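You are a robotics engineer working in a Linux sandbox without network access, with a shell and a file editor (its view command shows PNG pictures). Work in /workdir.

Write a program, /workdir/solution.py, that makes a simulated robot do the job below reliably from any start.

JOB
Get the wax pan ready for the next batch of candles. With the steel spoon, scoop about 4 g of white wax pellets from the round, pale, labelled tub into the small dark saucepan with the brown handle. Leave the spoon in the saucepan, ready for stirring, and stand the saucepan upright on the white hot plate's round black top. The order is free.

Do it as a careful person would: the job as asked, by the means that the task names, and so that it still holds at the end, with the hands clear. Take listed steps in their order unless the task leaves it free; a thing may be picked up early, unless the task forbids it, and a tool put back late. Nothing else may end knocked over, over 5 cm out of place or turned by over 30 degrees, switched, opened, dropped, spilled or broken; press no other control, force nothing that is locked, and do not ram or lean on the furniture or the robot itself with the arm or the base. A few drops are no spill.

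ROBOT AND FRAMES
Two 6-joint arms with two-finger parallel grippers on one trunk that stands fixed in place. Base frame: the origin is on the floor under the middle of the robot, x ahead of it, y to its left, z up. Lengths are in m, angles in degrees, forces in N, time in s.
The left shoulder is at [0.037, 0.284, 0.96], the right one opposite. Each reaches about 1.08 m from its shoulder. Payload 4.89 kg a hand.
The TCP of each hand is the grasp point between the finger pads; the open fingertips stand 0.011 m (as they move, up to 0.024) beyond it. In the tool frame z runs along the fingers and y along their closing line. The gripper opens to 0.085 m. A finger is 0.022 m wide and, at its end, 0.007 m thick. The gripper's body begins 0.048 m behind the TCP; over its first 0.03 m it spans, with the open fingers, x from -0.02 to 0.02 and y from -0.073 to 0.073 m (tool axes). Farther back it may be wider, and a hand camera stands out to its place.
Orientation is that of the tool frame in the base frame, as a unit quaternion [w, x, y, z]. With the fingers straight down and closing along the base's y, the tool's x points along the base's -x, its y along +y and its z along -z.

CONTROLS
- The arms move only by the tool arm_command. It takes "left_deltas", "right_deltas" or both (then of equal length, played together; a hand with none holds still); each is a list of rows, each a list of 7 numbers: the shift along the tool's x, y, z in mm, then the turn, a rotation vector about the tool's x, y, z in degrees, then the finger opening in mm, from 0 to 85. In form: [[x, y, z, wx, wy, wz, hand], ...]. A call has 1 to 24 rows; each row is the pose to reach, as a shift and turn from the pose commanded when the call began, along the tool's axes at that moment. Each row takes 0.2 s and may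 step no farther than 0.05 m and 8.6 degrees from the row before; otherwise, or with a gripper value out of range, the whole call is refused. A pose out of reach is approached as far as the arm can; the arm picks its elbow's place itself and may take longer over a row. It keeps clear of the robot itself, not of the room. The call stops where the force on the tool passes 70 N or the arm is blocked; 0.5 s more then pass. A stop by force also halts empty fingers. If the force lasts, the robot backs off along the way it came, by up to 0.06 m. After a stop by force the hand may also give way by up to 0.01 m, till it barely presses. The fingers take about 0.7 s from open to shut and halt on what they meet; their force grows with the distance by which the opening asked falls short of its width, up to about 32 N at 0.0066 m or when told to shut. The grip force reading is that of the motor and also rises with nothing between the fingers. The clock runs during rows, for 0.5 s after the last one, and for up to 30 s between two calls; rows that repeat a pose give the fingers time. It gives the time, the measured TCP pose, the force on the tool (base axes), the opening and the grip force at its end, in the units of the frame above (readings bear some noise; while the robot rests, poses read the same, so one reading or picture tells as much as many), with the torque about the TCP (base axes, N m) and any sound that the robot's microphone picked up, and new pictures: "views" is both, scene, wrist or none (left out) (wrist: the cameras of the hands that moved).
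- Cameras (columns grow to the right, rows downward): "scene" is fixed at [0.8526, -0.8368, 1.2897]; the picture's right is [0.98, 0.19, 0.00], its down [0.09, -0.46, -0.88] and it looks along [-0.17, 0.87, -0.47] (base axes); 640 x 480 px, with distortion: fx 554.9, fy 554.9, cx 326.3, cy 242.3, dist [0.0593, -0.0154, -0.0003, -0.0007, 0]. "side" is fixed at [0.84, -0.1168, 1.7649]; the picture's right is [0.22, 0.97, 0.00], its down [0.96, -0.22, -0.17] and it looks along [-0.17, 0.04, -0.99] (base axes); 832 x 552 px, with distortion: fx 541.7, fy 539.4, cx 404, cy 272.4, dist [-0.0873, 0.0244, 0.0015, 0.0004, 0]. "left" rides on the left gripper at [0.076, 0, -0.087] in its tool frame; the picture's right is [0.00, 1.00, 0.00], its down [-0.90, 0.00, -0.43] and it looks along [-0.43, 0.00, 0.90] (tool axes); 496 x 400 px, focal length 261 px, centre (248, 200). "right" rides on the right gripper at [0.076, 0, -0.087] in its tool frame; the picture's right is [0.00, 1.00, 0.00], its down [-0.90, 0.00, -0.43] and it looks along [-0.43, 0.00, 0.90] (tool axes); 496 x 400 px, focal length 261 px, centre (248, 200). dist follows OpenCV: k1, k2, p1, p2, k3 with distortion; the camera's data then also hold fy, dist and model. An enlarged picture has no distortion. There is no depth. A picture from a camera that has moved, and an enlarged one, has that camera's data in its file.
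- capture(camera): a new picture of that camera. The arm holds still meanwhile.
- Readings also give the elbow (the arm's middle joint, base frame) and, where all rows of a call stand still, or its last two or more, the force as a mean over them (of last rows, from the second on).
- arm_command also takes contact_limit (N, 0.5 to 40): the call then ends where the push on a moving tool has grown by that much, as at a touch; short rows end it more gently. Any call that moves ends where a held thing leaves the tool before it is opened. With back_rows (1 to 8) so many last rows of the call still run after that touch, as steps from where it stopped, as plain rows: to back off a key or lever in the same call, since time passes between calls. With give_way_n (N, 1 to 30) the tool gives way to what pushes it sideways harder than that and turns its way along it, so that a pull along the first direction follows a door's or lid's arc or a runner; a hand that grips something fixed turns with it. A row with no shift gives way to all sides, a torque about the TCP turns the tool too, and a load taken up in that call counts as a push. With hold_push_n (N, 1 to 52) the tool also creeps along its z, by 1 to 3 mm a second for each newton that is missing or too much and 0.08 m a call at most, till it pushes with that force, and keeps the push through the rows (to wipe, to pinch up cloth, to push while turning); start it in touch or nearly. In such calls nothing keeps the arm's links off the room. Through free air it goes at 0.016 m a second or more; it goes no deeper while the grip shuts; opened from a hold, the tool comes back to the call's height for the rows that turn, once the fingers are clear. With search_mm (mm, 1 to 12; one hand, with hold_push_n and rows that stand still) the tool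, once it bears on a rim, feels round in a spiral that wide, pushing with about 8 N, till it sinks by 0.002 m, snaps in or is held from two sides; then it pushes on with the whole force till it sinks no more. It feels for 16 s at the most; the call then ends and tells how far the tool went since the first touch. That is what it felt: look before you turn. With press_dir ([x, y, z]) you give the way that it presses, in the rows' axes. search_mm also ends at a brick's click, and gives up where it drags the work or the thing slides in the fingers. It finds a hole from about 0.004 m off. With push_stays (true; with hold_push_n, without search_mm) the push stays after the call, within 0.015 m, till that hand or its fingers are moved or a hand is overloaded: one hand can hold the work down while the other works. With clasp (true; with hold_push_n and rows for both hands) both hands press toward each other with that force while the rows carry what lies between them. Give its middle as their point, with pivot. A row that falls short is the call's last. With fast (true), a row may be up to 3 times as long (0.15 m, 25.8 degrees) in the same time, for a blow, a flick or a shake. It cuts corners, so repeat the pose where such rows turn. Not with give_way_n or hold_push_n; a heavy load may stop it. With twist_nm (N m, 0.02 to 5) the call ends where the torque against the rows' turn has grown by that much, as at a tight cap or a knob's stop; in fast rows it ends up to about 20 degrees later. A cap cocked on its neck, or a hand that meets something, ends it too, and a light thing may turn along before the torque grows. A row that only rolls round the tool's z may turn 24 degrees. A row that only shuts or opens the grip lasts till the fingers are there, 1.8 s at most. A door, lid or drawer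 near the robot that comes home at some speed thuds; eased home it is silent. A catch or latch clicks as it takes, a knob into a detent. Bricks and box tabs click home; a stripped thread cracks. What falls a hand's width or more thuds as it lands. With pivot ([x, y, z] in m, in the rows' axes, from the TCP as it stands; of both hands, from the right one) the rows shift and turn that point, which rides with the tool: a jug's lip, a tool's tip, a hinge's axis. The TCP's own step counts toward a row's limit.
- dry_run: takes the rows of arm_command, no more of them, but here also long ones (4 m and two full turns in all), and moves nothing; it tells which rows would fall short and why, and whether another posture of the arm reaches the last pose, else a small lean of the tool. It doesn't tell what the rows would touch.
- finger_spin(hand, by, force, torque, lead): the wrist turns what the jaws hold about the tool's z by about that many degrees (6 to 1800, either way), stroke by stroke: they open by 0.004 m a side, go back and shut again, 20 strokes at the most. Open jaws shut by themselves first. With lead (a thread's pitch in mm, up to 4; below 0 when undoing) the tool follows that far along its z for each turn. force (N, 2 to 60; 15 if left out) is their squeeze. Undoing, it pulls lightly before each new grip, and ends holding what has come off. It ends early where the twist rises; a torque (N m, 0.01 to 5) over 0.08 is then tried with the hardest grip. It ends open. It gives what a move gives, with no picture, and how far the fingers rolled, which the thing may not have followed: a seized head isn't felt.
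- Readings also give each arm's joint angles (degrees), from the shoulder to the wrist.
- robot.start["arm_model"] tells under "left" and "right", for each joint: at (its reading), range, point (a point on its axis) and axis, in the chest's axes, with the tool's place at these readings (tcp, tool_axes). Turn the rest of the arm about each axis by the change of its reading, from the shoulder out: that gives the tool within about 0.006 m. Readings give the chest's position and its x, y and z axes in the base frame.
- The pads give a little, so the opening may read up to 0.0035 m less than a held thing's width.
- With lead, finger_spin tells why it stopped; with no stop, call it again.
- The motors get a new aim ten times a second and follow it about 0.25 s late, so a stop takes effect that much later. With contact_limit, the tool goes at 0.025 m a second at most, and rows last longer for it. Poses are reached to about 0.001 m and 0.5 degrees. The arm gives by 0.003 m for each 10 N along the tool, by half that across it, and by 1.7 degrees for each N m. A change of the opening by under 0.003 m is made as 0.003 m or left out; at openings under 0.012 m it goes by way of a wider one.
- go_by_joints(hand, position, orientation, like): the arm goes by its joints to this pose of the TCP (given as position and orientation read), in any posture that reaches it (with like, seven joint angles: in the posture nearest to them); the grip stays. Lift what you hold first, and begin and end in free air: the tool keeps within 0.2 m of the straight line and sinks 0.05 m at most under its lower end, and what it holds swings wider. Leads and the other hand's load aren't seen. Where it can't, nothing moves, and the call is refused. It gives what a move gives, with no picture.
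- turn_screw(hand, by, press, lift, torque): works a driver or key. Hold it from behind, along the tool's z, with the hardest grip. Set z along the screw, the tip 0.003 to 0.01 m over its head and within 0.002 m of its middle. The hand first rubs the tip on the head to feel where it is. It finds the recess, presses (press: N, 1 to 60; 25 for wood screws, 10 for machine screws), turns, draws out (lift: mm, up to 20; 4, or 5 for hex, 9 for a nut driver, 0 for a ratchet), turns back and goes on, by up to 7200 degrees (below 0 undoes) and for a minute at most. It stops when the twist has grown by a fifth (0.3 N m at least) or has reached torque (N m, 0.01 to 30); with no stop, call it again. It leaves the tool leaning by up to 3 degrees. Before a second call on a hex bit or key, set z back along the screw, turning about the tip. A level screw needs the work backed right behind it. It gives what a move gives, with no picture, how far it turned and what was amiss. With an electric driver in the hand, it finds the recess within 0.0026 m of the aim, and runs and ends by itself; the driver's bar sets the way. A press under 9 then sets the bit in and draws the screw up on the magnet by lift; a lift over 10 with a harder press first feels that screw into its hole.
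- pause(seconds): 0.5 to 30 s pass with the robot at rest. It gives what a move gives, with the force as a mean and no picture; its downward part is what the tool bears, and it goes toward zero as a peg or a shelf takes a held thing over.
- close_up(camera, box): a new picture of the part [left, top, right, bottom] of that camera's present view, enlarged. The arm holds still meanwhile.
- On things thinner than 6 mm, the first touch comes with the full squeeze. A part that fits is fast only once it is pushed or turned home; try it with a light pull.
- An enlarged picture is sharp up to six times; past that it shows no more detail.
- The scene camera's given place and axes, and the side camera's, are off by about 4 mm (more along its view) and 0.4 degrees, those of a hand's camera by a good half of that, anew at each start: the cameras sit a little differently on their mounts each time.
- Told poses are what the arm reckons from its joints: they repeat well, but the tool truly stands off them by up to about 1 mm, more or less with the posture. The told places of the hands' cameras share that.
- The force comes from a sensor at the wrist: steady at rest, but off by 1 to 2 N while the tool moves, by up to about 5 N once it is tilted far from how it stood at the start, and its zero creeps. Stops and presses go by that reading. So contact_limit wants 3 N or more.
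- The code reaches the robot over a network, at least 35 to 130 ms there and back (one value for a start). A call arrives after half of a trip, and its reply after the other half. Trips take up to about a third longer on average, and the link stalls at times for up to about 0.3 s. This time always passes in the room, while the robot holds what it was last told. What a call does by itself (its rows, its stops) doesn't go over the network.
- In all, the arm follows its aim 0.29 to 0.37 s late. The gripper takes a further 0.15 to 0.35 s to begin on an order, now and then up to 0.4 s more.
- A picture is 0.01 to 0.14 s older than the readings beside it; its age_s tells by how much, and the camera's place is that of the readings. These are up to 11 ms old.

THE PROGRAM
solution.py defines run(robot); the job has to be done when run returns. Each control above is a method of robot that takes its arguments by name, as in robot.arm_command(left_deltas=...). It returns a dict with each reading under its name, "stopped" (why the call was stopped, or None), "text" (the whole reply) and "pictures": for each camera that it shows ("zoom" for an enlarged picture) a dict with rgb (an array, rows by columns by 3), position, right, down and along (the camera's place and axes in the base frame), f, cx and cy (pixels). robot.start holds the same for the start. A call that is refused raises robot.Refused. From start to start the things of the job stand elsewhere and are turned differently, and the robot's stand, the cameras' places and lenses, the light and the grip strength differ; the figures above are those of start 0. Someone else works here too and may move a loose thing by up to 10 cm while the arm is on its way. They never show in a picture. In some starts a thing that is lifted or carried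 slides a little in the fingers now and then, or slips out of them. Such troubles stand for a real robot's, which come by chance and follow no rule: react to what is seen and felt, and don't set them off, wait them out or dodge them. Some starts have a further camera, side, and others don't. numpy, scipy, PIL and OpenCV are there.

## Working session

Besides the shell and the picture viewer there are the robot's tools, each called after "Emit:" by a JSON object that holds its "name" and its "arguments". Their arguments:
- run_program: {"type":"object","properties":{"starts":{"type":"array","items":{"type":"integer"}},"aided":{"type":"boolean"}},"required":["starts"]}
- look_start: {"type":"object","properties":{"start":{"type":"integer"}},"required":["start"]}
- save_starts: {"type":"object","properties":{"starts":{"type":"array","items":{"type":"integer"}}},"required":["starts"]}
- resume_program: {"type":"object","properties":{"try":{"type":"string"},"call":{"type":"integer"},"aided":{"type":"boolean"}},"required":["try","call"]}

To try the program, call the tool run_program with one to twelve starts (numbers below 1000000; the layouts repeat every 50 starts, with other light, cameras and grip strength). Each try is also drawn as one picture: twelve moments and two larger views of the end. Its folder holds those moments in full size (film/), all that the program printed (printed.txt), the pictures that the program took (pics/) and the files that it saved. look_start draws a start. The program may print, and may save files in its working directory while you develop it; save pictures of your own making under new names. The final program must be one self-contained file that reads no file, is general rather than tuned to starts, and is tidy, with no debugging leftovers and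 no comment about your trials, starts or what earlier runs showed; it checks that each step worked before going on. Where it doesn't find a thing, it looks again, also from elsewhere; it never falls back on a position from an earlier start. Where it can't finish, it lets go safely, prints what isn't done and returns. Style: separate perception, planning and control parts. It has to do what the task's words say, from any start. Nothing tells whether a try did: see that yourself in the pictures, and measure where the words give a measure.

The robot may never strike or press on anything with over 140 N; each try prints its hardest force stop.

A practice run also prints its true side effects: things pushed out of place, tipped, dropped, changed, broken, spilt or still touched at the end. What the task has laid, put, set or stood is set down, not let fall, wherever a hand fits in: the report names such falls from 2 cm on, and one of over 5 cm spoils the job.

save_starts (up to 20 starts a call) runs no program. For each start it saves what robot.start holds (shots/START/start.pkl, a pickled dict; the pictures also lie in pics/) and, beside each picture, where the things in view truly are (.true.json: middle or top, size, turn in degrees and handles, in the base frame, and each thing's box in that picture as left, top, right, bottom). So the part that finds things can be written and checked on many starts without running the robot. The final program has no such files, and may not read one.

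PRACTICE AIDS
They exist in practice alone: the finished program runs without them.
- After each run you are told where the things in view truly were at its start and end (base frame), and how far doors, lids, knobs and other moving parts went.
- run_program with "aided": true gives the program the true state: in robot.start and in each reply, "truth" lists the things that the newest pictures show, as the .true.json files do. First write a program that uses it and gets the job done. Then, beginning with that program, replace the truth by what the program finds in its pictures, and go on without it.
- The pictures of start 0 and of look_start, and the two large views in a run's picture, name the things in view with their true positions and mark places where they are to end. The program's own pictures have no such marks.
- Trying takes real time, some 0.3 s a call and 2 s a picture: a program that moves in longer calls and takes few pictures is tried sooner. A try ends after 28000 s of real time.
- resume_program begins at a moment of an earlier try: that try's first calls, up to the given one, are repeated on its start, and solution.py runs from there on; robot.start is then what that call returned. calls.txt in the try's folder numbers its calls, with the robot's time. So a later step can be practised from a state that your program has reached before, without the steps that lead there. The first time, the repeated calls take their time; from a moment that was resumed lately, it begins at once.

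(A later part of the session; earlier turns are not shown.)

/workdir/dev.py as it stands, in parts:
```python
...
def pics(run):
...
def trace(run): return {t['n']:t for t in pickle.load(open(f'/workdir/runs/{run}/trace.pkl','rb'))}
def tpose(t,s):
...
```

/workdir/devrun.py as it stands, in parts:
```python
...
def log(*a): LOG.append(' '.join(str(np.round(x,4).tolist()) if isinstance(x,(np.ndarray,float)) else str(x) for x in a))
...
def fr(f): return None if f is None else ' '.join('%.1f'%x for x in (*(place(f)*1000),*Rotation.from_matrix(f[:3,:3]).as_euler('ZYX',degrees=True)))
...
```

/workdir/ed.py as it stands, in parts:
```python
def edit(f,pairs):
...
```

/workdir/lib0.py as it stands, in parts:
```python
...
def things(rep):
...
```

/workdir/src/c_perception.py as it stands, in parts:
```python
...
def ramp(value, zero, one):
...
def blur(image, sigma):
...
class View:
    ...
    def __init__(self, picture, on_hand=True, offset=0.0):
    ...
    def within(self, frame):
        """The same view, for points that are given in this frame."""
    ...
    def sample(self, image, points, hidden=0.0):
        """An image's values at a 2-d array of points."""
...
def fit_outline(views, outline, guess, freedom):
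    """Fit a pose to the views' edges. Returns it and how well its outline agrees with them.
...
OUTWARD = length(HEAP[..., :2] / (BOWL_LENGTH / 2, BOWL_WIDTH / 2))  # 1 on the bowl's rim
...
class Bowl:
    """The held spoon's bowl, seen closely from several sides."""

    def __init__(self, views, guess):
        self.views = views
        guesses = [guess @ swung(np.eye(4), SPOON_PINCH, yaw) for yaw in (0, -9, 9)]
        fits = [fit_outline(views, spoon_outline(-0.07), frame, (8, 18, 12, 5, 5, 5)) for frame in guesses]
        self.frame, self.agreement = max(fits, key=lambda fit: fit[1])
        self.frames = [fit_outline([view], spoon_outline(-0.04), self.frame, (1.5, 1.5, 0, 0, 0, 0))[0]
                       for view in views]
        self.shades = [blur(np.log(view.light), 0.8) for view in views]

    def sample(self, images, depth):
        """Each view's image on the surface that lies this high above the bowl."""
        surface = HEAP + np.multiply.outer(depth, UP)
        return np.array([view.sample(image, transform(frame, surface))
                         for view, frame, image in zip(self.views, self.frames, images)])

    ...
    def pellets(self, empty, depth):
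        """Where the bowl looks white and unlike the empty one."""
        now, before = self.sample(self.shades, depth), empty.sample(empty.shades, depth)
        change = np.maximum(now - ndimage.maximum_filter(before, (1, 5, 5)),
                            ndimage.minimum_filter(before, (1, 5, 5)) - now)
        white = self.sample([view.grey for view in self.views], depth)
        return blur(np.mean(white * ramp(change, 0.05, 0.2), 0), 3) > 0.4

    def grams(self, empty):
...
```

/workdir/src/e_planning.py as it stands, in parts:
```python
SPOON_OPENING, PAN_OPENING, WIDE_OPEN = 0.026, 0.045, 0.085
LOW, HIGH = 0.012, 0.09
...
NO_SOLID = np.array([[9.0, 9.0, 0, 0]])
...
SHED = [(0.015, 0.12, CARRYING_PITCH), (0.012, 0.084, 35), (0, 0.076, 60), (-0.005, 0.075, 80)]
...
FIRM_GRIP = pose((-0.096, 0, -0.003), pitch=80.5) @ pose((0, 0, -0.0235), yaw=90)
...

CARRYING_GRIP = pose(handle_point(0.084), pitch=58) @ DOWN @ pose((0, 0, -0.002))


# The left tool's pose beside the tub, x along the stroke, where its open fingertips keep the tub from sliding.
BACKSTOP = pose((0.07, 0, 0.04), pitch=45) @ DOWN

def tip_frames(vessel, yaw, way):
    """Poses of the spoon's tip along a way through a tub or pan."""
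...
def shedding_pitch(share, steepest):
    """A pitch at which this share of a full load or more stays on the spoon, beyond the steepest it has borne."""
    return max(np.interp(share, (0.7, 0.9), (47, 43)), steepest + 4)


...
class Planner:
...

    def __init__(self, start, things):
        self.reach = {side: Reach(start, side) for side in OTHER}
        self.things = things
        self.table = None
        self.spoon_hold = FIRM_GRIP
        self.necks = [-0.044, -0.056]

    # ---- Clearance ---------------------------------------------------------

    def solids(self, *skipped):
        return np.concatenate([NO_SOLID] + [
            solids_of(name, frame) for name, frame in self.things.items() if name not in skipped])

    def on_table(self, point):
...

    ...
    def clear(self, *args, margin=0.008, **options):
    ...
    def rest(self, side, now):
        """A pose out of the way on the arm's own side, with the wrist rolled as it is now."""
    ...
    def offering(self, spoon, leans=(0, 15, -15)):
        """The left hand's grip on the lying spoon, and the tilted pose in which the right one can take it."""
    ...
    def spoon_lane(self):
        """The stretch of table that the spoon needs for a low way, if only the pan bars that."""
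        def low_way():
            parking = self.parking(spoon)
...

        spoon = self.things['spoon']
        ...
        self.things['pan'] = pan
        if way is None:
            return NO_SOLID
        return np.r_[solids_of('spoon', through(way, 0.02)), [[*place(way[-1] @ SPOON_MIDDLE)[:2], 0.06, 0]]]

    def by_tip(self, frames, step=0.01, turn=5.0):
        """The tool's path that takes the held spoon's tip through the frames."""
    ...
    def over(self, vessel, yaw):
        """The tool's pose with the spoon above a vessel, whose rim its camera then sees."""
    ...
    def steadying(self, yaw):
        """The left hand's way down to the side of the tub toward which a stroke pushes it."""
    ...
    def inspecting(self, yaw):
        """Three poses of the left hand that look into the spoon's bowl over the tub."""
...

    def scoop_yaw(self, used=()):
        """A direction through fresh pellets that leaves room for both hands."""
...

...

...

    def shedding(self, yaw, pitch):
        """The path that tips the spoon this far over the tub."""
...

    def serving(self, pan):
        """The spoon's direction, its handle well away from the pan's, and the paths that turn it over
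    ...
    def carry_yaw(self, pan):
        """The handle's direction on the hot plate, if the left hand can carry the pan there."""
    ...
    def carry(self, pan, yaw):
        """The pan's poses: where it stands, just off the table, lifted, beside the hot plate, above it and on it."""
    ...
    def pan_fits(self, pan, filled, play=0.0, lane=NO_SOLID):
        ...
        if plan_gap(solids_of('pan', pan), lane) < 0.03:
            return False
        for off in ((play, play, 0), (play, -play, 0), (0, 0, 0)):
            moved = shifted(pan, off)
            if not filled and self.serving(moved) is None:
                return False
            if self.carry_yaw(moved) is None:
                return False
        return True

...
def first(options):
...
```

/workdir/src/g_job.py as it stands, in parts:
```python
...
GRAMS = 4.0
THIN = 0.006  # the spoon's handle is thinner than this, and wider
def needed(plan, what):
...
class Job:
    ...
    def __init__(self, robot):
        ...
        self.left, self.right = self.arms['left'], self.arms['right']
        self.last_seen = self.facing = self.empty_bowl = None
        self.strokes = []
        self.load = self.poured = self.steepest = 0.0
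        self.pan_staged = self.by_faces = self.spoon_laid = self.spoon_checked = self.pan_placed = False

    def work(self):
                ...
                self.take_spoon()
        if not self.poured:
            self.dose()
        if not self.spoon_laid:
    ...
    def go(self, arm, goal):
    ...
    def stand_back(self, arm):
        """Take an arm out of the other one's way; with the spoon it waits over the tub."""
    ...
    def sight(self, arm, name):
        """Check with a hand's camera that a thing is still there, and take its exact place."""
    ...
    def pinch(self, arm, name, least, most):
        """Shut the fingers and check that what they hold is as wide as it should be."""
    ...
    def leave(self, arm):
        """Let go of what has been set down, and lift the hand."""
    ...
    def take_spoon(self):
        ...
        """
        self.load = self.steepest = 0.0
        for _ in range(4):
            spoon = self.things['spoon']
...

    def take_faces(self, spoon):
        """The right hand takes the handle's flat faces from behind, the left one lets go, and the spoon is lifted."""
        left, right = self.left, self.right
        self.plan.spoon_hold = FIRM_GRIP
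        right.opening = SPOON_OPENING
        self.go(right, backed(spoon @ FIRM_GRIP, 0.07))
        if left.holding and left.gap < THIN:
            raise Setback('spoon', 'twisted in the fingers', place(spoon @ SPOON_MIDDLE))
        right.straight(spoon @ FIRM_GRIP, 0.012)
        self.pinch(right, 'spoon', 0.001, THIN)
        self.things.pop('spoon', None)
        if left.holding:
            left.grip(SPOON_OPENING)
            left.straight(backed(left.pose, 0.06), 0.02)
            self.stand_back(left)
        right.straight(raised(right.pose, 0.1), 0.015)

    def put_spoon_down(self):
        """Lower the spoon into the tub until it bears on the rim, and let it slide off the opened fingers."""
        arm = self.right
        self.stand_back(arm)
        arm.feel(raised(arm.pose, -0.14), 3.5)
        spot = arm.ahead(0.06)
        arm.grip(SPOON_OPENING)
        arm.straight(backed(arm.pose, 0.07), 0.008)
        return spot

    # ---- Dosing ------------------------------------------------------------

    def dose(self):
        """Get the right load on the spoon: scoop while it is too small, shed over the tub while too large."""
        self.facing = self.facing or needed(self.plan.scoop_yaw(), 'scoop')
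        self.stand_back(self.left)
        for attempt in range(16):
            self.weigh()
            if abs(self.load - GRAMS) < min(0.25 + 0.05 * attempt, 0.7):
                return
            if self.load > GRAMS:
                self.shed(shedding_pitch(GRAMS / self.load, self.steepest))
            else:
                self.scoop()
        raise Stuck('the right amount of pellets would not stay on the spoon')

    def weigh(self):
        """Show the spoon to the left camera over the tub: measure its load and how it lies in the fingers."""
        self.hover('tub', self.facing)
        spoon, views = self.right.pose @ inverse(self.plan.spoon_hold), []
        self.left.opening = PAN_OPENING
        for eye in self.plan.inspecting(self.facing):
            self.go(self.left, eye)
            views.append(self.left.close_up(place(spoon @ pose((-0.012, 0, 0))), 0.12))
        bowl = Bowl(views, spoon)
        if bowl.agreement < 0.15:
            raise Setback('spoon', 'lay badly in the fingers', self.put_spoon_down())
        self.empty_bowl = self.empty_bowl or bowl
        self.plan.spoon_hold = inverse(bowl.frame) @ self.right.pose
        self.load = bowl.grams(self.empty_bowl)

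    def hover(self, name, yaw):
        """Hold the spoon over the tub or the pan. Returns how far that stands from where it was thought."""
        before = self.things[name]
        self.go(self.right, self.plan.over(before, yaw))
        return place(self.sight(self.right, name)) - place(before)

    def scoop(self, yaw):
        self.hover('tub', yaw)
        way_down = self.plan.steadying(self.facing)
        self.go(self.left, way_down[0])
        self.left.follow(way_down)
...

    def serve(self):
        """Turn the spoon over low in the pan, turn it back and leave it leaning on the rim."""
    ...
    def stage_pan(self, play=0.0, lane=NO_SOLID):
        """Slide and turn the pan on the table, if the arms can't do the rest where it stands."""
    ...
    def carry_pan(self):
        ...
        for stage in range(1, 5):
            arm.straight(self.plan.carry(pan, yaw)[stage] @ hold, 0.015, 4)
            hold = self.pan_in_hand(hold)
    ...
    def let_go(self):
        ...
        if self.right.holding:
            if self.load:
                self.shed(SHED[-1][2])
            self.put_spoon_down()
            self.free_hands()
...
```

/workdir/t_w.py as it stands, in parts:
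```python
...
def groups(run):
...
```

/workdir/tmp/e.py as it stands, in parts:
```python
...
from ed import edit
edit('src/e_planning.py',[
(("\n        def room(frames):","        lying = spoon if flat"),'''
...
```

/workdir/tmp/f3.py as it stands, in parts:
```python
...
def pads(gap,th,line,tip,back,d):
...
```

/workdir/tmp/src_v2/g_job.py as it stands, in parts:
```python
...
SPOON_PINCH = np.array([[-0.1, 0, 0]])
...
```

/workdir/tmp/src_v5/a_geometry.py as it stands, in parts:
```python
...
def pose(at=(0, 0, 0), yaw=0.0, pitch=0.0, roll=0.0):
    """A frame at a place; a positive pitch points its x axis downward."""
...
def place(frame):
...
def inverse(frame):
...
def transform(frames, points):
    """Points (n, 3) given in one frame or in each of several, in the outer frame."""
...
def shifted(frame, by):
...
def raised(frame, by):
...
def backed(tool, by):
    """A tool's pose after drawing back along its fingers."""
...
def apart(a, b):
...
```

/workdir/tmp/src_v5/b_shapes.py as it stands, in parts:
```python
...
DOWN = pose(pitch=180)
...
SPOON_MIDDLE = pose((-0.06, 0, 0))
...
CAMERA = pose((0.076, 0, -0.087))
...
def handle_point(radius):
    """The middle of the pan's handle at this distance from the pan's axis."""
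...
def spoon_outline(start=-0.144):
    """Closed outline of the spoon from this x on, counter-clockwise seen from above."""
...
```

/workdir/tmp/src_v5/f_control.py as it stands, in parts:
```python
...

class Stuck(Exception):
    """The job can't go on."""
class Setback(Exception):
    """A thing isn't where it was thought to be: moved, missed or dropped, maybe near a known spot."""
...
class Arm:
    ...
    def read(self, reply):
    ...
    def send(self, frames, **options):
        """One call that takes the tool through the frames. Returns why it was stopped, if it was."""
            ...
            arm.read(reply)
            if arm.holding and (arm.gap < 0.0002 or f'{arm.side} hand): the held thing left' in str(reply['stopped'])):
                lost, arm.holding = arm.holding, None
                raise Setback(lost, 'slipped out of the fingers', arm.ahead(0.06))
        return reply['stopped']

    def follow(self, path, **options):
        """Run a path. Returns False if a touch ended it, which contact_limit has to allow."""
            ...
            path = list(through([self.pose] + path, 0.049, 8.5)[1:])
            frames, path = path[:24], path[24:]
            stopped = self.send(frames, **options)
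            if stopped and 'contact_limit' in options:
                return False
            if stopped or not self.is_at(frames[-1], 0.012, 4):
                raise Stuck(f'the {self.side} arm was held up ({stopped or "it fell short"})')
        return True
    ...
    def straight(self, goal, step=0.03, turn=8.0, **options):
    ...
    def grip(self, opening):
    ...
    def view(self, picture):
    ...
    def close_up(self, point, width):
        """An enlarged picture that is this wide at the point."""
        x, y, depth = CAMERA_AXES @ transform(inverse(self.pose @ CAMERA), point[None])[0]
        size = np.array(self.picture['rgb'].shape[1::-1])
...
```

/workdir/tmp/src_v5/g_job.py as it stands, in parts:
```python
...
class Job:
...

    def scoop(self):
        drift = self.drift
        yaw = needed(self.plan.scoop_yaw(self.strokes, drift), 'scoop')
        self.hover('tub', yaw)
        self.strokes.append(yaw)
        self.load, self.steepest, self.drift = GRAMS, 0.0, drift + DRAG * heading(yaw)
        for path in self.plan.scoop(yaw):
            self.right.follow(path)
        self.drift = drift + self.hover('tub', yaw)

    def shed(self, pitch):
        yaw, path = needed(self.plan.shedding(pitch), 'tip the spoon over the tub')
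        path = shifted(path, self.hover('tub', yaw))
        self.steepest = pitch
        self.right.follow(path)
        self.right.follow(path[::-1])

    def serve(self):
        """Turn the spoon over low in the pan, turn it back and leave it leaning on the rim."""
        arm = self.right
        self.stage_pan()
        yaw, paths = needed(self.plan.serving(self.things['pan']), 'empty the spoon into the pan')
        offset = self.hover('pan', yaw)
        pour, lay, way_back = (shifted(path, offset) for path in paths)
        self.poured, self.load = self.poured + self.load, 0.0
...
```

```bash
cd /workdir && cat t_plan.py; time python t2.py; cat src/d_reach.py
```

```text
from dev import *
def fake_table(t):
    h=t['hot plate ring']; F=pose(h['top'],h['yaw']+90)
    return cv2.convexHull(np.float32(transform(F,np.array([(-.365,-.385,0),(-.365,.8,0),(.2,.8,0),(.2,-.385,0)]))[:,:2]))
if __name__=='__main__':
  for s in eval(sys.argv[1]):
    d,t=load(s); T=true_frames(t); T['spoon']=T['spoon']@pose(roll=-13.5); P=Planner(d,T); P.table=fake_table(t); t0=time.time(); o=[s]; xy=lambda f:'%.2f,%.2f'%tuple(place(f)[:2])
    lane=P.spoon_lane()
    if P.pan_fits(T['pan'],False,0.012,lane): o.append('stay')
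    else:
        sl=P.pan_slide(False,None,lane)
        if sl is None: print(s,'NO SLIDE'); continue
        o.append(xy(sl[2][-1])); T['pan']=sl[2][-1]
    if P.offering(T['spoon']): o.append('direct')
    else:
        r=P.parking(T['spoon']); w=r and r[2]; o+=[w and '%s x%.0f park %s/%d/%s'%(r[0][0],r[1][0,3]*1000,xy(w[-1]),yaw_of(w[-1])+.5,'lo' if w[1][2,3]<.8 else 'HI')]
    del T['spoon']
    ys=[y for y in range(0,181,15) if P.clear('right',[P.over(T['tub'],y),*np.concatenate(P.scoop(y))],0.01,'tub')]
    i=P.inspection()
    o+=[ys and '%d-%d/%d'%(ys[0],ys[-1],len(ys)),[(P.shedding(p) or [None])[0] for p in (55,80)],P.serving(T['pan'])[0],P.carry_yaw(T['pan']),i and xy(i[0]),round(time.time()-t0,1)]
    print(*o)
0 jjjjjjjjjjjj..rrrrr 100 [162, 91] 0.75 -0.34 | 1 jjjjjjjjjjj...rrrrr 100 [162, 91] 0.77 -0.27
2 jjjjjjjjjjj....rrrr 100 [162, 91] 0.70 -0.30 | 3 rjjrrrjjj.......jjr 100 [162, 91] 0.61 -0.26
4 rjjrrrrjj.......jjr 100 [162, 91] 0.61 -0.30 | 5 rrjjjjjjoooooooorrr None None 0.68 -0.04
6 rrjjjjjj.........rr 100 [162, 91] 0.63 -0.18 | 7 rrjjjjjj........rrr 100 [162, 91] 0.68 -0.02
8 rrjjjjjjjoooooo.rrr 120 [162, 91] 0.71 -0.09 | 9 rrjjjjjjooooo....jr 100 [162, 91] 0.62 -0.10
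10 rjjjjjjjjjj....rrrr 100 [162, 91] 0.75 -0.24 | 11 rjjjjjjjjoooooo..rr 120 [162, 91] 0.65 -0.23
12 rjjjjjjjjj......rrr 100 [162, 91] 0.69 -0.28 | 13 rjjrrrrj........jjr 100 [162, 91] 0.59 -0.25
14 rrjjjjjjjooooo..rrr 110 [162, 91] 0.70 -0.02 | 15 jjjjjjjjjjj....rrrr 100 [162, 91] 0.73 -0.28
16 rjjjjjjjjj......rrr 100 [162, 91] 0.67 -0.28 | 17 rrjjjjjjjj.....rrrr 100 [162, 91] 0.76 -0.12
18 rjjrrrrjj.......jjr 100 [162, 91] 0.60 -0.26 | 19 jjjjjjjjjjjj..rrrrr 100 [162, 91] 0.73 -0.40
20 rjjjjjjjjjj...rrrrr 100 [162, 91] 0.79 -0.20 | 21 jjjjjjjjjjj.ooorrrr 80 [162, 91] 0.71 -0.36
22 rrjjjjjjj.......rrr 100 [162, 91] 0.70 -0.15 | 23 rrrjjjj..oooooo..rr 120 [162, 91] 0.63 0.04
24 rrjjjjjjjj......rrr 100 [162, 91] 0.72 -0.11 | 25 rrjjjjjjj.......rrr 100 [162, 91] 0.69 -0.16
26 rjjjjjjjjj......rrr 100 [162, 91] 0.71 -0.23 | 27 rjjjjjjjjj......rrr 100 [162, 91] 0.71 -0.25
28 rjjjjjjjjjj..oorrrr 90 [162, 91] 0.78 -0.18 | 29 rrjjjjjjjj.....rrrr 100 [162, 91] 0.78 -0.06
30 rjjjjjjjjjj....rrrr 100 [162, 91] 0.79 -0.13 | 31 rrjjjjjjjjjo..rrrrr 100 [162, 91] 0.80 -0.06
32 rjjjjjjjj........rr 100 [162, 91] 0.66 -0.21 | 33 jjjjjjjjjjjjj.rrrrr 100 [162, 91] 0.80 -0.35
34 rrjjjjjjjjoo...rrrr 100 [162, 91] 0.77 -0.07 | 35 rjjjjjjjjjj....rrrr 100 [162, 91] 0.73 -0.26
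36 rjjrrrrjj.......jjr 100 [162, 91] 0.61 -0.30 | 37 rjjjrjjjjj......jrr 100 [162, 91] 0.65 -0.31
38 rrjjjjjjj.......rrr 100 [162, 91] 0.69 -0.14 | 39 rjjjrjjjjj......jrr 100 [162, 91] 0.65 -0.31
# =============================================================================
# Planning
# =============================================================================

class Reach:
    """Closed-form inverse kinematics of one arm, in the elbow-up posture it starts in."""

    def __init__(self, start, side):
        model = start['arm_model'][side]
        live = [i for i, axis in enumerate(model['axis']) if length(axis) > 0.5]
        point, axis = np.array(model['point'])[live], unit(np.array(model['axis'])[live])
        self.limits = np.array(model['range'])[live]
        self.limits[4, 0] = 10
        self.base = point[0] + start['chest position']
        self.mirror = np.sign(axis[0, 2])
        self.upper, self.fore, self.wrist = (
            length(np.cross(point[i + 1] - point[i], axis[j])) for i, j in ((1, 1), (2, 1), (4, 5)))
        self.offset = abs(dot(point[4] - point[0], axis[1]))
        self.hand = dot(model['tcp'] - point[4], np.array(model['tool_axes'][2]))

    def wrist_axes(self, path):
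        """The wrist's centre, the arm plane's outward and sideways directions, and the wrist link's."""
        along = path[:, :3, 2]
        centre = place(path) - self.hand * along
        span = centre - self.base
        swing = np.degrees(np.arcsin(np.clip(self.offset / length(span[:, :2]), 0, 1)))
        plane = bearing(span.T) - self.mirror * swing
        side = heading(plane + 90)
        return centre, heading(plane), side, unit(np.cross(along, side))

    def solve(self, path):
        """Joint angles for each tool pose, and balls (x, y, z, radius) that cover forearm and wrist."""
        centre, out, side, link = self.wrist_axes(path)
        along, across = path[:, :3, 2], path[:, :3, 0]
        knuckle = centre - self.wrist * link
        ahead, up = dot(knuckle - self.base, out), knuckle[:, 2] - self.base[2]
        bend = np.arccos(np.clip(
            (ahead ** 2 + up ** 2 - self.upper ** 2 - self.fore ** 2) / (2 * self.upper * self.fore), -1, 1))
        lift = np.arctan2(ahead, up) - np.arctan2(self.fore * np.sin(bend), self.upper + self.fore * np.cos(bend))
        angles = np.degrees(np.stack([
            self.mirror * np.arctan2(out[:, 1], out[:, 0]), lift, bend,
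            lift + bend + np.arctan2(link[:, 2], dot(link, out)),
            np.arccos(np.clip(dot(along, side), -1, 1)),
            np.unwrap(np.arctan2(dot(np.cross(across, link), along), -dot(link, across)))], -1))
        elbow = self.base + self.upper * (np.sin(lift)[:, None] * out + np.cos(lift)[:, None] * UP)
        end = knuckle - self.mirror * self.offset * side
        centres = np.stack([centre, knuckle, end, 0.75 * end + 0.25 * elbow, (end + elbow) / 2], 1)
        radii = np.broadcast_to([[0.06], [0.06], [0.06], [0.045], [0.045]], (len(path), 5, 1))
        return angles, np.concatenate([centres, radii], -1)

    def roll(self, frame):
        """The last joint's angle at a tool pose."""
        return self.solve(frame[None])[0][0, 5]

    def slack(self, angles):
        """Degrees left to the nearest joint limit; a nearly straight elbow counts as one."""
        low = self.limits[:, 0] + [0, 0, 14, 0, 0, 0]
        return min((angles - low).min(), (self.limits[:, 1] - angles).min())

    def swing(self, a, b):
        """A straight path from a to b on which the wrist rolls within its range."""
        rolls = [self.roll(a), self.roll(b)]
        lean = np.degrees(np.arccos(np.clip(a[:3, 2] @ b[:3, 2], -1, 1)))
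        count = int(max(apart(a, b) / 0.045, np.hypot(lean, rolls[1] - rolls[0]) / 7)) + 1
        share = np.linspace(0, 1, count + 1)[:, None]
        path = np.tile(np.eye(4), (count + 1, 1, 1))
        path[:, :3, 2] = along = unit(a[:3, 2] + share * (b[:3, 2] - a[:3, 2]))
        path[:, :3, 3] = place(a) + share * (place(b) - place(a))
        roll = Rotation.from_rotvec(along * (rolls[0] + share * (rolls[1] - rolls[0])), degrees=True)
        path[:, :3, 0] = roll.apply(-self.wrist_axes(path)[3])
        path[:, :3, 1] = np.cross(along, path[:, :3, 0])
        return through(path, 0.048, 8.4)


real	0m22.999s
user	0m21.711s
sys	0m0.416s
```

```bash
cd /workdir && cat > tmp/e1.py <<'E'
import sys; sys.path.insert(0,'/workdir')
from ed import edit
edit('src/e_planning.py',[
("BACKSTOP = pose((0.07, 0, 0.04), pitch=45) @ DOWN","BACKSTOP = pose((0.068, 0, 0.04), pitch=45) @ DOWN"),
("""CARRYING_GRIP = pose(handle_point(0.084), pitch=58) @ DOWN @ pose((0, 0, -0.002))


""","""CARRYING_GRIP = pose(handle_point(0.084), pitch=58) @ DOWN @ pose((0, 0, -0.002))
"""),
("""    return max(np.interp(share, (0.7, 0.9), (47, 43)), steepest + 4)""","""    return max(np.interp(share, (0.7, 0.9), (46, 42)), steepest + 3)"""),
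("""    # ---- Clearance ---""","""    def supposing(self, pan):
        \"\"\"A planner for the same scene with the pan elsewhere.\"\"\"
        plan = copy(self)
        plan.things = {**self.things, 'pan': pan}
        return plan

    # ---- Clearance ---"""),
(("        def low_way():","        if way is None:\n            return NO_SOLID\n        return np.r_"),"""        def low_way(plan):
            parking = plan.parking(spoon)
            return parking[2] if parking and apart(*parking[2][:2]) < 2 * LOW else None

        spoon = self.things['spoon']
        if self.offering(spoon) or low_way(self):
            return NO_SOLID
        way = low_way(self.supposing(pose(NO_SOLID[0, :3])))
"""),
(("    def scoop_yaw(self, used=()):","    def shedding(self"),'''    def scoop_yaw(self):
        """A direction for the strokes that leaves room for both hands."""
        def fits(yaw):
            right = np.array([self.over(self.things['tub'], yaw), *np.concatenate(self.scoop(yaw))])
            left = [*self.inspecting(yaw), *self.steadying(yaw)]
            return (self.clear('left', left, PAN_OPENING, 'tub', 'spoon', other=right[::3])
                    and self.clear('right', right, 0.01, 'tub', 'spoon'))

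        return first(filter(fits, (100, 90, 110, 80, 120, 70, 130, 60, 50)))

    def resting(self, yaw):
        """The path that stands the spoon in the pellets, its handle at the tub's rim."""
        return self.by_tip(tip_frames(self.things['tub'], yaw, REST), 0.008, 4)

    def holds_well(self):
        """Whether the spoon's handle still lies in the middle of the finger pads."""
        slid = transform(FIRM_GRIP @ inverse(self.spoon_hold), SPOON_PINCH[None])[0] - SPOON_PINCH
        return abs(slid[0]) < 0.014 and abs(slid[1]) < 0.007

'''),
("DIP = [","REST = [SHED[0], (0.015, 0.06, 39), (0.015, 0.02, 39)]\nDIP = ["),
("""            if not filled and self.serving(moved) is None:
                return False
            if self.carry_yaw(moved) is None:
                return False
""","""            if not filled and self.serving(moved) is None:
                return False
            if self.carry_yaw(moved) is None:
                return False
"""),
("""                return False
        return True

    def pan_slide""","""                return False
        return filled or self.supposing(shifted(pan, (0, -play / 2, 0))).scoop_yaw() is not None

    def pan_slide"""),
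])
edit('src/g_job.py',[
("""        self.last_seen = self.facing = self.empty_bowl = None
        self.strokes = []
        self.load = self.poured = self.steepest = 0.0
        self.pan_staged = self.by_faces = self.spoon_laid = self.spoon_checked = self.pan_placed = False
""","""        self.last_seen = self.facing = None
        self.load = self.poured = 0.0
        self.pan_staged = self.by_faces = self.dosed = False
        self.spoon_laid = self.spoon_checked = self.pan_placed = False
"""),
("        if not self.poured:\n            self.dose()","        if not (self.dosed or self.poured):\n            self.dose()"),
("        self.load = self.steepest = 0.0\n","        self.load, self.dosed = 0.0, False\n"),
(("    def take_faces(self, spoon):","    def put_spoon_down"),'''    def take_faces(self, spoon):
        """The right hand comes from behind and takes the handle's flat faces."""
        self.right.opening = SPOON_OPENING
        self.go(self.right, backed(spoon @ FIRM_GRIP, 0.07))
        if self.left.holding and self.left.gap < THIN:
            raise Setback('spoon', 'twisted in the fingers', place(spoon @ SPOON_MIDDLE))
        self.pinch_faces(spoon)

    def pinch_faces(self, spoon):
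        """The right hand shuts on the handle, the left one lets go, and the spoon is lifted."""
        left, right = self.left, self.right
        self.plan.spoon_hold = FIRM_GRIP
        right.straight(spoon @ FIRM_GRIP, 0.012)
        self.pinch(right, 'spoon', 0.001, THIN)
        self.things.pop('spoon', None)
        if left.holding:
            left.grip(SPOON_OPENING)
            left.straight(backed(left.pose, 0.06), 0.02)
            self.stand_back(left)
        right.straight(raised(right.pose, 0.1), 0.012)

    def regrip(self):
        """Stand a spoon that has slid in the fingers in the tub, and take its handle afresh."""
        self.hover('tub', self.facing)
        self.right.follow(self.plan.resting(self.facing))
        self.right.grip(SPOON_OPENING)
        self.pinch_faces(self.right.pose @ inverse(self.plan.spoon_hold))

'''),
(("    def dose(self):","    def hover(self"),'''    def dose(self):
        """Get the right load on the spoon: scoop while it is too small, shed over the tub while too large."""
        self.stage_pan()
        self.facing = needed(self.plan.scoop_yaw(), 'scoop')
        self.stand_back(self.left)
        self.empty_spoon()
        empty, steepest = self.inspect(), 0.0
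        for attempt in range(24):
            if not self.plan.holds_well():
                self.regrip()
                self.inspect()
                self.load = 0.0
            if abs(self.load - GRAMS) < min(0.3 + 0.025 * attempt, 0.65):
                self.dosed = True
                return
            if self.load > GRAMS:
                steepest = shedding_pitch(GRAMS / self.load, steepest)
                self.shed(steepest)
            else:
                steepest = 0.0
                self.scoop()
            self.load = self.inspect().grams(empty)
        raise Stuck('the right amount of pellets would not stay on the spoon')

    def inspect(self):
        """Show the spoon's bowl to the left camera over the tub, and note how it lies in the fingers."""
        self.hover('tub', self.facing)
        spoon, views = self.right.pose @ inverse(self.plan.spoon_hold), []
        self.left.opening = PAN_OPENING
        for eye in self.plan.inspecting(self.facing):
            self.go(self.left, eye)
            views.append(self.left.close_up(place(spoon @ pose((-0.012, 0, 0))), 0.12))
        bowl = Bowl(views, self.right.pose @ inverse(self.plan.spoon_hold))
        if bowl.agreement < 0.4:
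            raise Setback('spoon', 'lay badly in the fingers', self.put_spoon_down())
        self.plan.spoon_hold = inverse(bowl.frame) @ self.right.pose
        return bowl

'''),
(("    def scoop(self, yaw):","    def serve(self)"),'''    def scoop(self):
        """One stroke through the pellets, while the left hand backs the tub."""
        way_down = self.plan.steadying(self.facing)
        self.go(self.left, way_down[0])
        self.sight(self.right, 'tub')
        self.left.follow(way_down)
        self.load = GRAMS
        for path in self.plan.scoop(self.facing):
            self.right.follow(path)
        self.left.follow(way_down[::-1])

    def shed(self, pitch):
        """Tip the spoon this far over the tub, and back."""
        self.hover('tub', self.facing)
        path = self.plan.shedding(self.facing, pitch)
        self.right.follow(path)
        self.right.follow(path[::-1])

    def empty_spoon(self):
        if self.load:
            self.shed(SHED[-1][2])
            self.load = 0.0

'''),
("""            if self.load:
                self.shed(SHED[-1][2])
            self.put_spoon_down()""","""            self.empty_spoon()
            self.put_spoon_down()"""),
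("arm.straight(self.plan.carry(pan, yaw)[stage] @ hold, 0.015, 4)","arm.straight(self.plan.carry(pan, yaw)[stage] @ hold, 0.006 if stage < 3 else 0.012, 4)"),
])
edit('src/f_control.py',[
("""        return reply['stopped']
""","""        return reply['stopped']
"""),
("""            frames, path = path[:24], path[24:]
            stopped = self.send(frames, **options)
""","""            frames, path = path[:24], path[24:]
            stopped = self.send(frames, **options)
            if SLIPPED in str(stopped):
                path = frames[apart(np.array(frames), self.pose).argmin():] + path
                continue
"""),
("""            if arm.holding and (arm.gap < 0.0002 or f'{arm.side} hand): the held thing left' in str(reply['stopped'])):""",
"""            if arm.holding and (arm.gap < 0.0002 or f'{arm.side} hand): {SLIPPED}' in str(reply['stopped'])):"""),
("class Stuck(Exception):","SLIPPED = 'the held thing left'\n\n\nclass Stuck(Exception):"),
("""        \"\"\"An enlarged picture that is this wide at the point.\"\"\"
""","""        \"\"\"An enlarged picture that is this wide at the point, taken once the arm has come to rest.\"\"\"
        self.send([self.pose])
"""),
])
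E
python tmp/e1.py; grep -n "held thing left" runs/03*/log.txt | cut -c1-260 | head; python - <<'E'
exec(open('/workdir/dev.py').read())
T=trace('033_start9'); P=pics('033_start9')
for p in P:
    if p['cam']=='zoom' and 70<p['call']<110:
        n=p['call']; print(n,p['pic'].get('age_s'),T[n-1].get('clock'),T[n].get('clock'),[k for k in T[n]][:5], (np.array(p['pic']['position'])-place(tpose(T[n-1],'left')@CAMERA)).round(4))
E
```

```text
runs/030_start14/log.txt:13:   [23 t=57.5] stopped in row 9 (right hand): the held thing left the tool; the commanded pose is now the measured one
runs/030_start15/log.txt:31:   [74 t=170.8] stopped in row 20 (right hand): the held thing left the tool; the commanded pose is now the measured one
runs/030_start54/log.txt:38:   [88 t=185.3] stopped in row 5 (left hand): the held thing left the tool; the commanded pose is now the measured one
runs/030_start57/log.txt:13:   [23 t=56.5] stopped in row 7 (right hand): the held thing left the tool; the commanded pose is now the measured one
runs/030_start57/log.txt:25:   [37 t=80.2] stopped in row 6 (right hand): the held thing left the tool; the commanded pose is now the measured one
runs/030_start59/log.txt:48:   [118 t=250.6] stopped in row 5 (left hand): the held thing left the tool; the commanded pose is now the measured one
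runs/031_start13/log.txt:26:   [40 t=100.4] stopped in row 6 (right hand): the held thing left the tool; the commanded pose is now the measured one
runs/031_start28/log.txt:52:   [125 t=261.8] stopped in row 15 (right hand): the held thing left the tool; the commanded pose is now the measured one
runs/031_start28/log.txt:77:   [152 t=302.7] stopped in row 5 (left hand): the held thing left the tool; the commanded pose is now the measured one
runs/031_start28/log.txt:93:   [172 t=333.7] stopped in row 4 (left hand): the held thing left the tool; the commanded pose is now the measured one
77 0.131 154.4 None ['n', 'name', 'hand', 'stopped'] [-0.0001  0.0004 -0.001 ]
79 0.107 155.3 None ['n', 'name', 'hand', 'stopped'] [-0.      0.0004 -0.001 ]
81 0.106 156.2 None ['n', 'name', 'hand', 'stopped'] [-0.      0.0002 -0.0009]
85 0.108 165.2 None ['n', 'name', 'hand', 'stopped'] [ 0.0015 -0.0011 -0.0007]
87 0.117 166.1 None ['n', 'name', 'hand', 'stopped'] [ 0.0015 -0.0007 -0.0014]
89 0.107 167.0 None ['n', 'name', 'hand', 'stopped'] [ 0.0014 -0.001  -0.0007]
98 0.115 180.8 None ['n', 'name', 'hand', 'stopped'] [-0.      0.0004 -0.0012]
100 0.124 181.7 None ['n', 'name', 'hand', 'stopped'] [-0.0003  0.0002 -0.001 ]
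102 0.133 182.6 None ['n', 'name', 'hand', 'stopped'] [-0.0002  0.0006 -0.0012]
```

```bash
cd /workdir && cat > tmp/e2.py <<'E'
import sys; sys.path.insert(0,'/workdir')
from ed import edit
edit('src/f_control.py',[
("""            if SLIPPED in str(stopped):
                path = frames[apart(np.array(frames), self.pose).argmin():] + path
                continue
""","""            if SLIPPED in str(stopped):  # late news of a loss that is already being dealt with
                stopped = self.send(frames[apart(np.array(frames), self.pose).argmin():], **options)
""")])
edit('src/g_job.py',[
("""        way_down = self.plan.steadying(self.facing)
        self.go(self.left, way_down[0])
        self.sight(self.right, 'tub')
""","""        self.hover('tub', self.facing)
        way_down = self.plan.steadying(self.facing)
        self.go(self.left, way_down[0])
"""),
("""        self.hover('tub', self.facing)
        path = self.plan.shedding""","""        path = self.plan.shedding"""),
("""        if self.load:
            self.shed(SHED[-1][2])
            self.load = 0.0""","""        if self.load:
            self.hover('tub', self.facing)
            self.shed(SHED[-1][2])
            self.load = 0.0"""),
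("""            self.empty_spoon()
            self.put_spoon_down()""","""            self.put_spoon_down()"""),
])
edit('src/c_perception.py',[
(("    def __init__(self, views, guess):\n        self.views = views","    def sample(self, images, depth)"),'''    def __init__(self, views, guess):
        self.views = views = [view.within(guess) for view in views]
        self.shades = [blur(np.log(view.light), 0.8) for view in views]
        outline = spoon_outline(-0.07)
        bare = outline[outline[:, 0] < -0.012] - SPOON_PINCH
        guesses = [pose(yaw=yaw) @ pose(SPOON_PINCH) for yaw in (0, -7, 7)]
        fits = [fit_outline(views, bare, frame, (8, 12, 3, 4, 3, 3)) for frame in guesses]
        frame, self.agreement = max(fits, key=lambda fit: fit[1])
        frame = fit_outline(views, outline, frame @ pose(-SPOON_PINCH), (1, 1, 1.4, 1, 2, 2))[0]
        self.frames = [fit_outline([view], spoon_outline(-0.04), frame, (1.4, 1.4, 0, 0, 0, 0))[0] for view in views]
        self.frame = guess @ frame

'''),
("""        return blur(np.mean(white * ramp(change, 0.05, 0.2), 0), 3) > 0.4
""","""        seen = (blur(np.mean(white * ramp(change, 0.05, 0.2), 0), 3) > 0.4) & (OUTWARD < 1.25)
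        return cv2.morphologyEx(np.uint8(seen), cv2.MORPH_CLOSE, cv2.getStructuringElement(cv2.MORPH_ELLIPSE, (25, 25)))
"""),
('"""Where the bowl looks white and unlike the empty one."""','"""Where the bowl looks white and unlike the empty one, with the gaps filled that its highlights leave."""'),
])
E
python tmp/e2.py; cat > t.py <<'E'
from t_w import *
for s in (34,1,9,2,35):
    run=f'033_start{s}'; G=[g for g in groups(run) if not g['old']]; hold=FIRM_GRIP; e=None
    for g in G:
        t=time.time(); b=Bowl(g['views'],g['hand']@inverse(hold)); e=e or b; hold=inverse(b.frame)@g['hand']
        print(s,g['n'],'%.2f g a%.2f'%(b.grams(e),b.agreement),fr(inverse(g['hand']@inverse(FIRM_GRIP))@b.frame),'%.1fs'%(time.time()-t))
E
python t.py
```

```text
34 59 0.00 g a0.84 3.3 -2.0 -1.4 0.1 0.2 0.9 1.0s
34 84 6.99 g a0.84 1.3 -1.5 -4.6 -0.2 1.0 1.2 1.0s
34 105 5.32 g a0.81 -0.3 -2.0 -0.9 1.9 0.4 0.1 1.0s
34 121 6.81 g a0.84 -0.4 -1.9 -1.6 2.0 0.5 -0.0 1.0s
34 131 6.46 g a0.84 -1.4 -2.5 -3.8 1.7 1.0 1.1 1.0s
34 156 6.13 g a0.83 -2.9 -1.5 -4.5 6.6 1.3 3.2 1.0s
34 177 3.62 g a0.83 -2.3 -1.5 -7.3 8.4 2.7 5.1 1.0s
1 57 0.00 g a0.83 3.1 -1.1 -0.2 -0.3 0.3 0.1 1.0s
1 82 6.52 g a0.82 2.5 -0.9 -1.2 -0.5 0.5 0.9 1.0s
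1 103 5.64 g a0.81 2.3 -1.0 -2.1 -0.2 1.9 1.2 1.0s
1 119 8.53 g a0.82 2.0 -0.9 -1.7 -0.0 1.2 -1.8 1.0s
1 129 7.11 g a0.83 2.2 -1.1 -1.7 -0.2 1.4 -1.0 1.1s
1 154 7.31 g a0.83 3.0 -0.9 -0.3 -0.2 1.2 -0.2 1.0s
1 175 7.79 g a0.81 0.9 -0.0 -1.8 2.1 1.4 1.4 1.0s
1 191 8.55 g a0.82 1.0 -0.6 -1.7 2.1 1.4 -1.7 1.0s
1 207 8.01 g a0.83 0.9 -0.0 -2.0 2.1 1.5 -0.9 1.0s
9 56 0.00 g a0.89 3.0 -2.2 -0.8 -0.3 -0.2 -0.3 1.0s
9 81 4.55 g a0.89 2.6 -2.6 -1.9 -0.3 0.2 -1.3 1.0s
9 102 4.27 g a0.89 2.7 -2.0 -1.7 -0.3 -0.3 -0.8 1.0s
9 118 4.71 g a0.89 2.9 -2.5 -1.1 -0.2 0.2 -1.2 1.1s
9 128 4.01 g a0.89 3.4 -2.5 -0.1 -0.1 0.2 -1.5 1.0s
9 153 5.98 g a0.89 2.4 -2.6 -2.0 -0.4 0.6 -0.4 1.0s
9 174 4.44 g a0.89 2.5 -1.8 -1.7 0.1 -0.0 -1.8 1.1s
9 190 6.34 g a0.89 2.6 -2.5 -1.5 -0.1 0.3 -2.1 1.1s
9 206 6.34 g a0.89 2.6 -2.2 -1.6 -0.3 0.3 -0.7 1.1s
2 68 0.00 g a0.83 2.8 -0.6 -1.0 -0.3 0.1 -0.0 1.0s
2 95 6.34 g a0.81 2.2 -0.3 -2.9 -0.3 1.8 0.1 1.0s
2 118 5.77 g a0.82 2.5 -0.4 -2.6 -0.2 1.8 0.1 1.0s
2 134 5.23 g a0.83 2.5 -0.5 -0.8 -0.3 0.1 0.0 1.0s
2 144 5.27 g a0.81 2.3 -0.7 -2.9 -0.2 1.6 -0.2 1.0s
2 171 6.63 g a0.81 2.2 -0.7 -3.0 -0.3 1.4 0.6 1.0s
2 194 3.88 g a0.81 2.6 -0.5 -1.7 -0.2 0.5 -0.4 1.0s
2 210 6.04 g a0.82 2.7 -0.6 -1.5 -0.3 0.6 0.1 1.0s
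2 226 4.82 g a0.82 2.0 -0.5 -2.3 -0.2 0.4 -0.7 1.0s
35 67 0.00 g a0.83 1.6 -0.0 -0.2 0.1 0.6 -0.2 1.1s
35 92 5.73 g a0.83 1.6 0.2 -0.1 0.1 0.8 -0.3 1.1s
35 113 5.04 g a0.83 1.2 -0.3 -1.5 0.0 1.2 -0.1 1.0s
35 129 6.27 g a0.82 0.6 -0.6 -2.7 -0.2 2.0 0.7 1.0s
35 139 5.27 g a0.83 1.1 -0.1 -2.5 0.5 1.0 -1.6 1.1s
35 164 7.19 g a0.83 1.8 0.4 -0.2 0.1 1.1 -0.1 1.0s
35 185 6.07 g a0.83 1.3 0.1 -0.4 0.1 0.5 -0.4 1.0s
35 201 6.11 g a0.83 1.5 0.3 -0.3 0.1 0.8 -0.6 1.0s
35 217 6.67 g a0.83 1.4 0.4 -1.1 0.1 1.9 -0.2 1.0s
```

```bash
cd /workdir && cat v.py; ls runs/032_start13 runs/032_start13/film | head -40; grep -n "SETBACK\|WEIGH" runs/032_start13/log.txt; python v.py 033_start1 "[57,82,119,207]" 2 1000
```

```text
import sys; sys.path.insert(0,'/workdir')
from dev import *
run=sys.argv[1]; calls=eval(sys.argv[2]); cols=int(sys.argv[3]) if len(sys.argv)>3 else 3; W=int(sys.argv[4]) if len(sys.argv)>4 else 400
P=pics(run); print([(p['call'],p['cam'][0]) for p in P][:90] if not calls else '')
ims=[]
for p in P:
    if p['call'] in calls:
        im=cv2.resize(p['pic']['rgb'][...,::-1],(W,int(W*0.8)),interpolation=cv2.INTER_AREA); cv2.putText(im,'%d %s'%(p['call'],p['cam']),(5,20),0,0.6,(0,255,0),2); ims.append(im)
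if ims:
    while len(ims)%cols: ims.append(ims[0]*0)
    cv2.imwrite('/workdir/tmp/v.png',np.vstack([np.hstack(ims[i:i+cols]) for i in range(0,len(ims),cols)]))
runs/032_start13:
calls.txt
film
film.png
log.txt
pics
pics.pkl
printed.txt
solution.py
trace.pkl

runs/032_start13/film:
00_0s.png
01_47s.png
02_77s.png
03_103s.png
04_130s.png
05_167s.png
06_233s.png
07_294s.png
08_387s.png
09_482s.png
10_597s.png
11_738s.png
13:SETBACK spoon is no longer in its place
38:  [71] WEIGH 0.00 agree 0.92 685.7 -278.0 881.0 89.9 27.3 0.6
42:SETBACK tub is no longer in its place
46:  [88] WEIGH 0.00 agree 0.90 679.9 -280.9 877.8 90.2 25.7 0.3
51:  [103] WEIGH 4.41 agree 0.67 678.8 -279.2 881.5 90.0 28.6 0.2
55:  [115] WEIGH 3.90 agree 0.65 681.0 -280.4 878.6 89.6 26.1 -0.5
58:SETBACK pan is no longer in its place
62:  [132] WEIGH 3.24 agree 0.64 680.6 -280.0 879.9 90.0 26.3 -1.3
67:  [147] WEIGH 3.50 agree 0.76 682.3 -281.2 882.2 91.0 28.1 1.5
72:  [162] WEIGH 4.90 agree 0.69 680.8 -280.2 878.4 93.5 27.4 6.1
76:  [174] WEIGH 3.27 agree 0.65 680.1 -279.9 879.3 90.1 26.8 -0.2
84:SETBACK spoon slipped out of the fingers
110:  [229] WEIGH 0.00 agree 0.88 682.0 -277.5 879.8 89.8 26.4 0.1
115:  [244] WEIGH 1.80 agree 0.51 681.4 -279.2 879.8 89.6 25.0 0.0
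120:  [259] WEIGH 1.20 agree 0.48 677.1 -280.2 876.2 90.6 30.2 0.8
124:SETBACK spoon slipped out of the fingers
151:  [308] WEIGH 0.00 agree 0.93 661.4 -278.9 879.3 90.4 26.6 -0.0
156:  [323] WEIGH 1.61 agree 0.75 659.7 -279.5 880.1 89.8 26.5 0.4
161:  [338] WEIGH 0.78 agree 0.78 661.9 -280.1 879.9 90.1 26.2 -2.1
```

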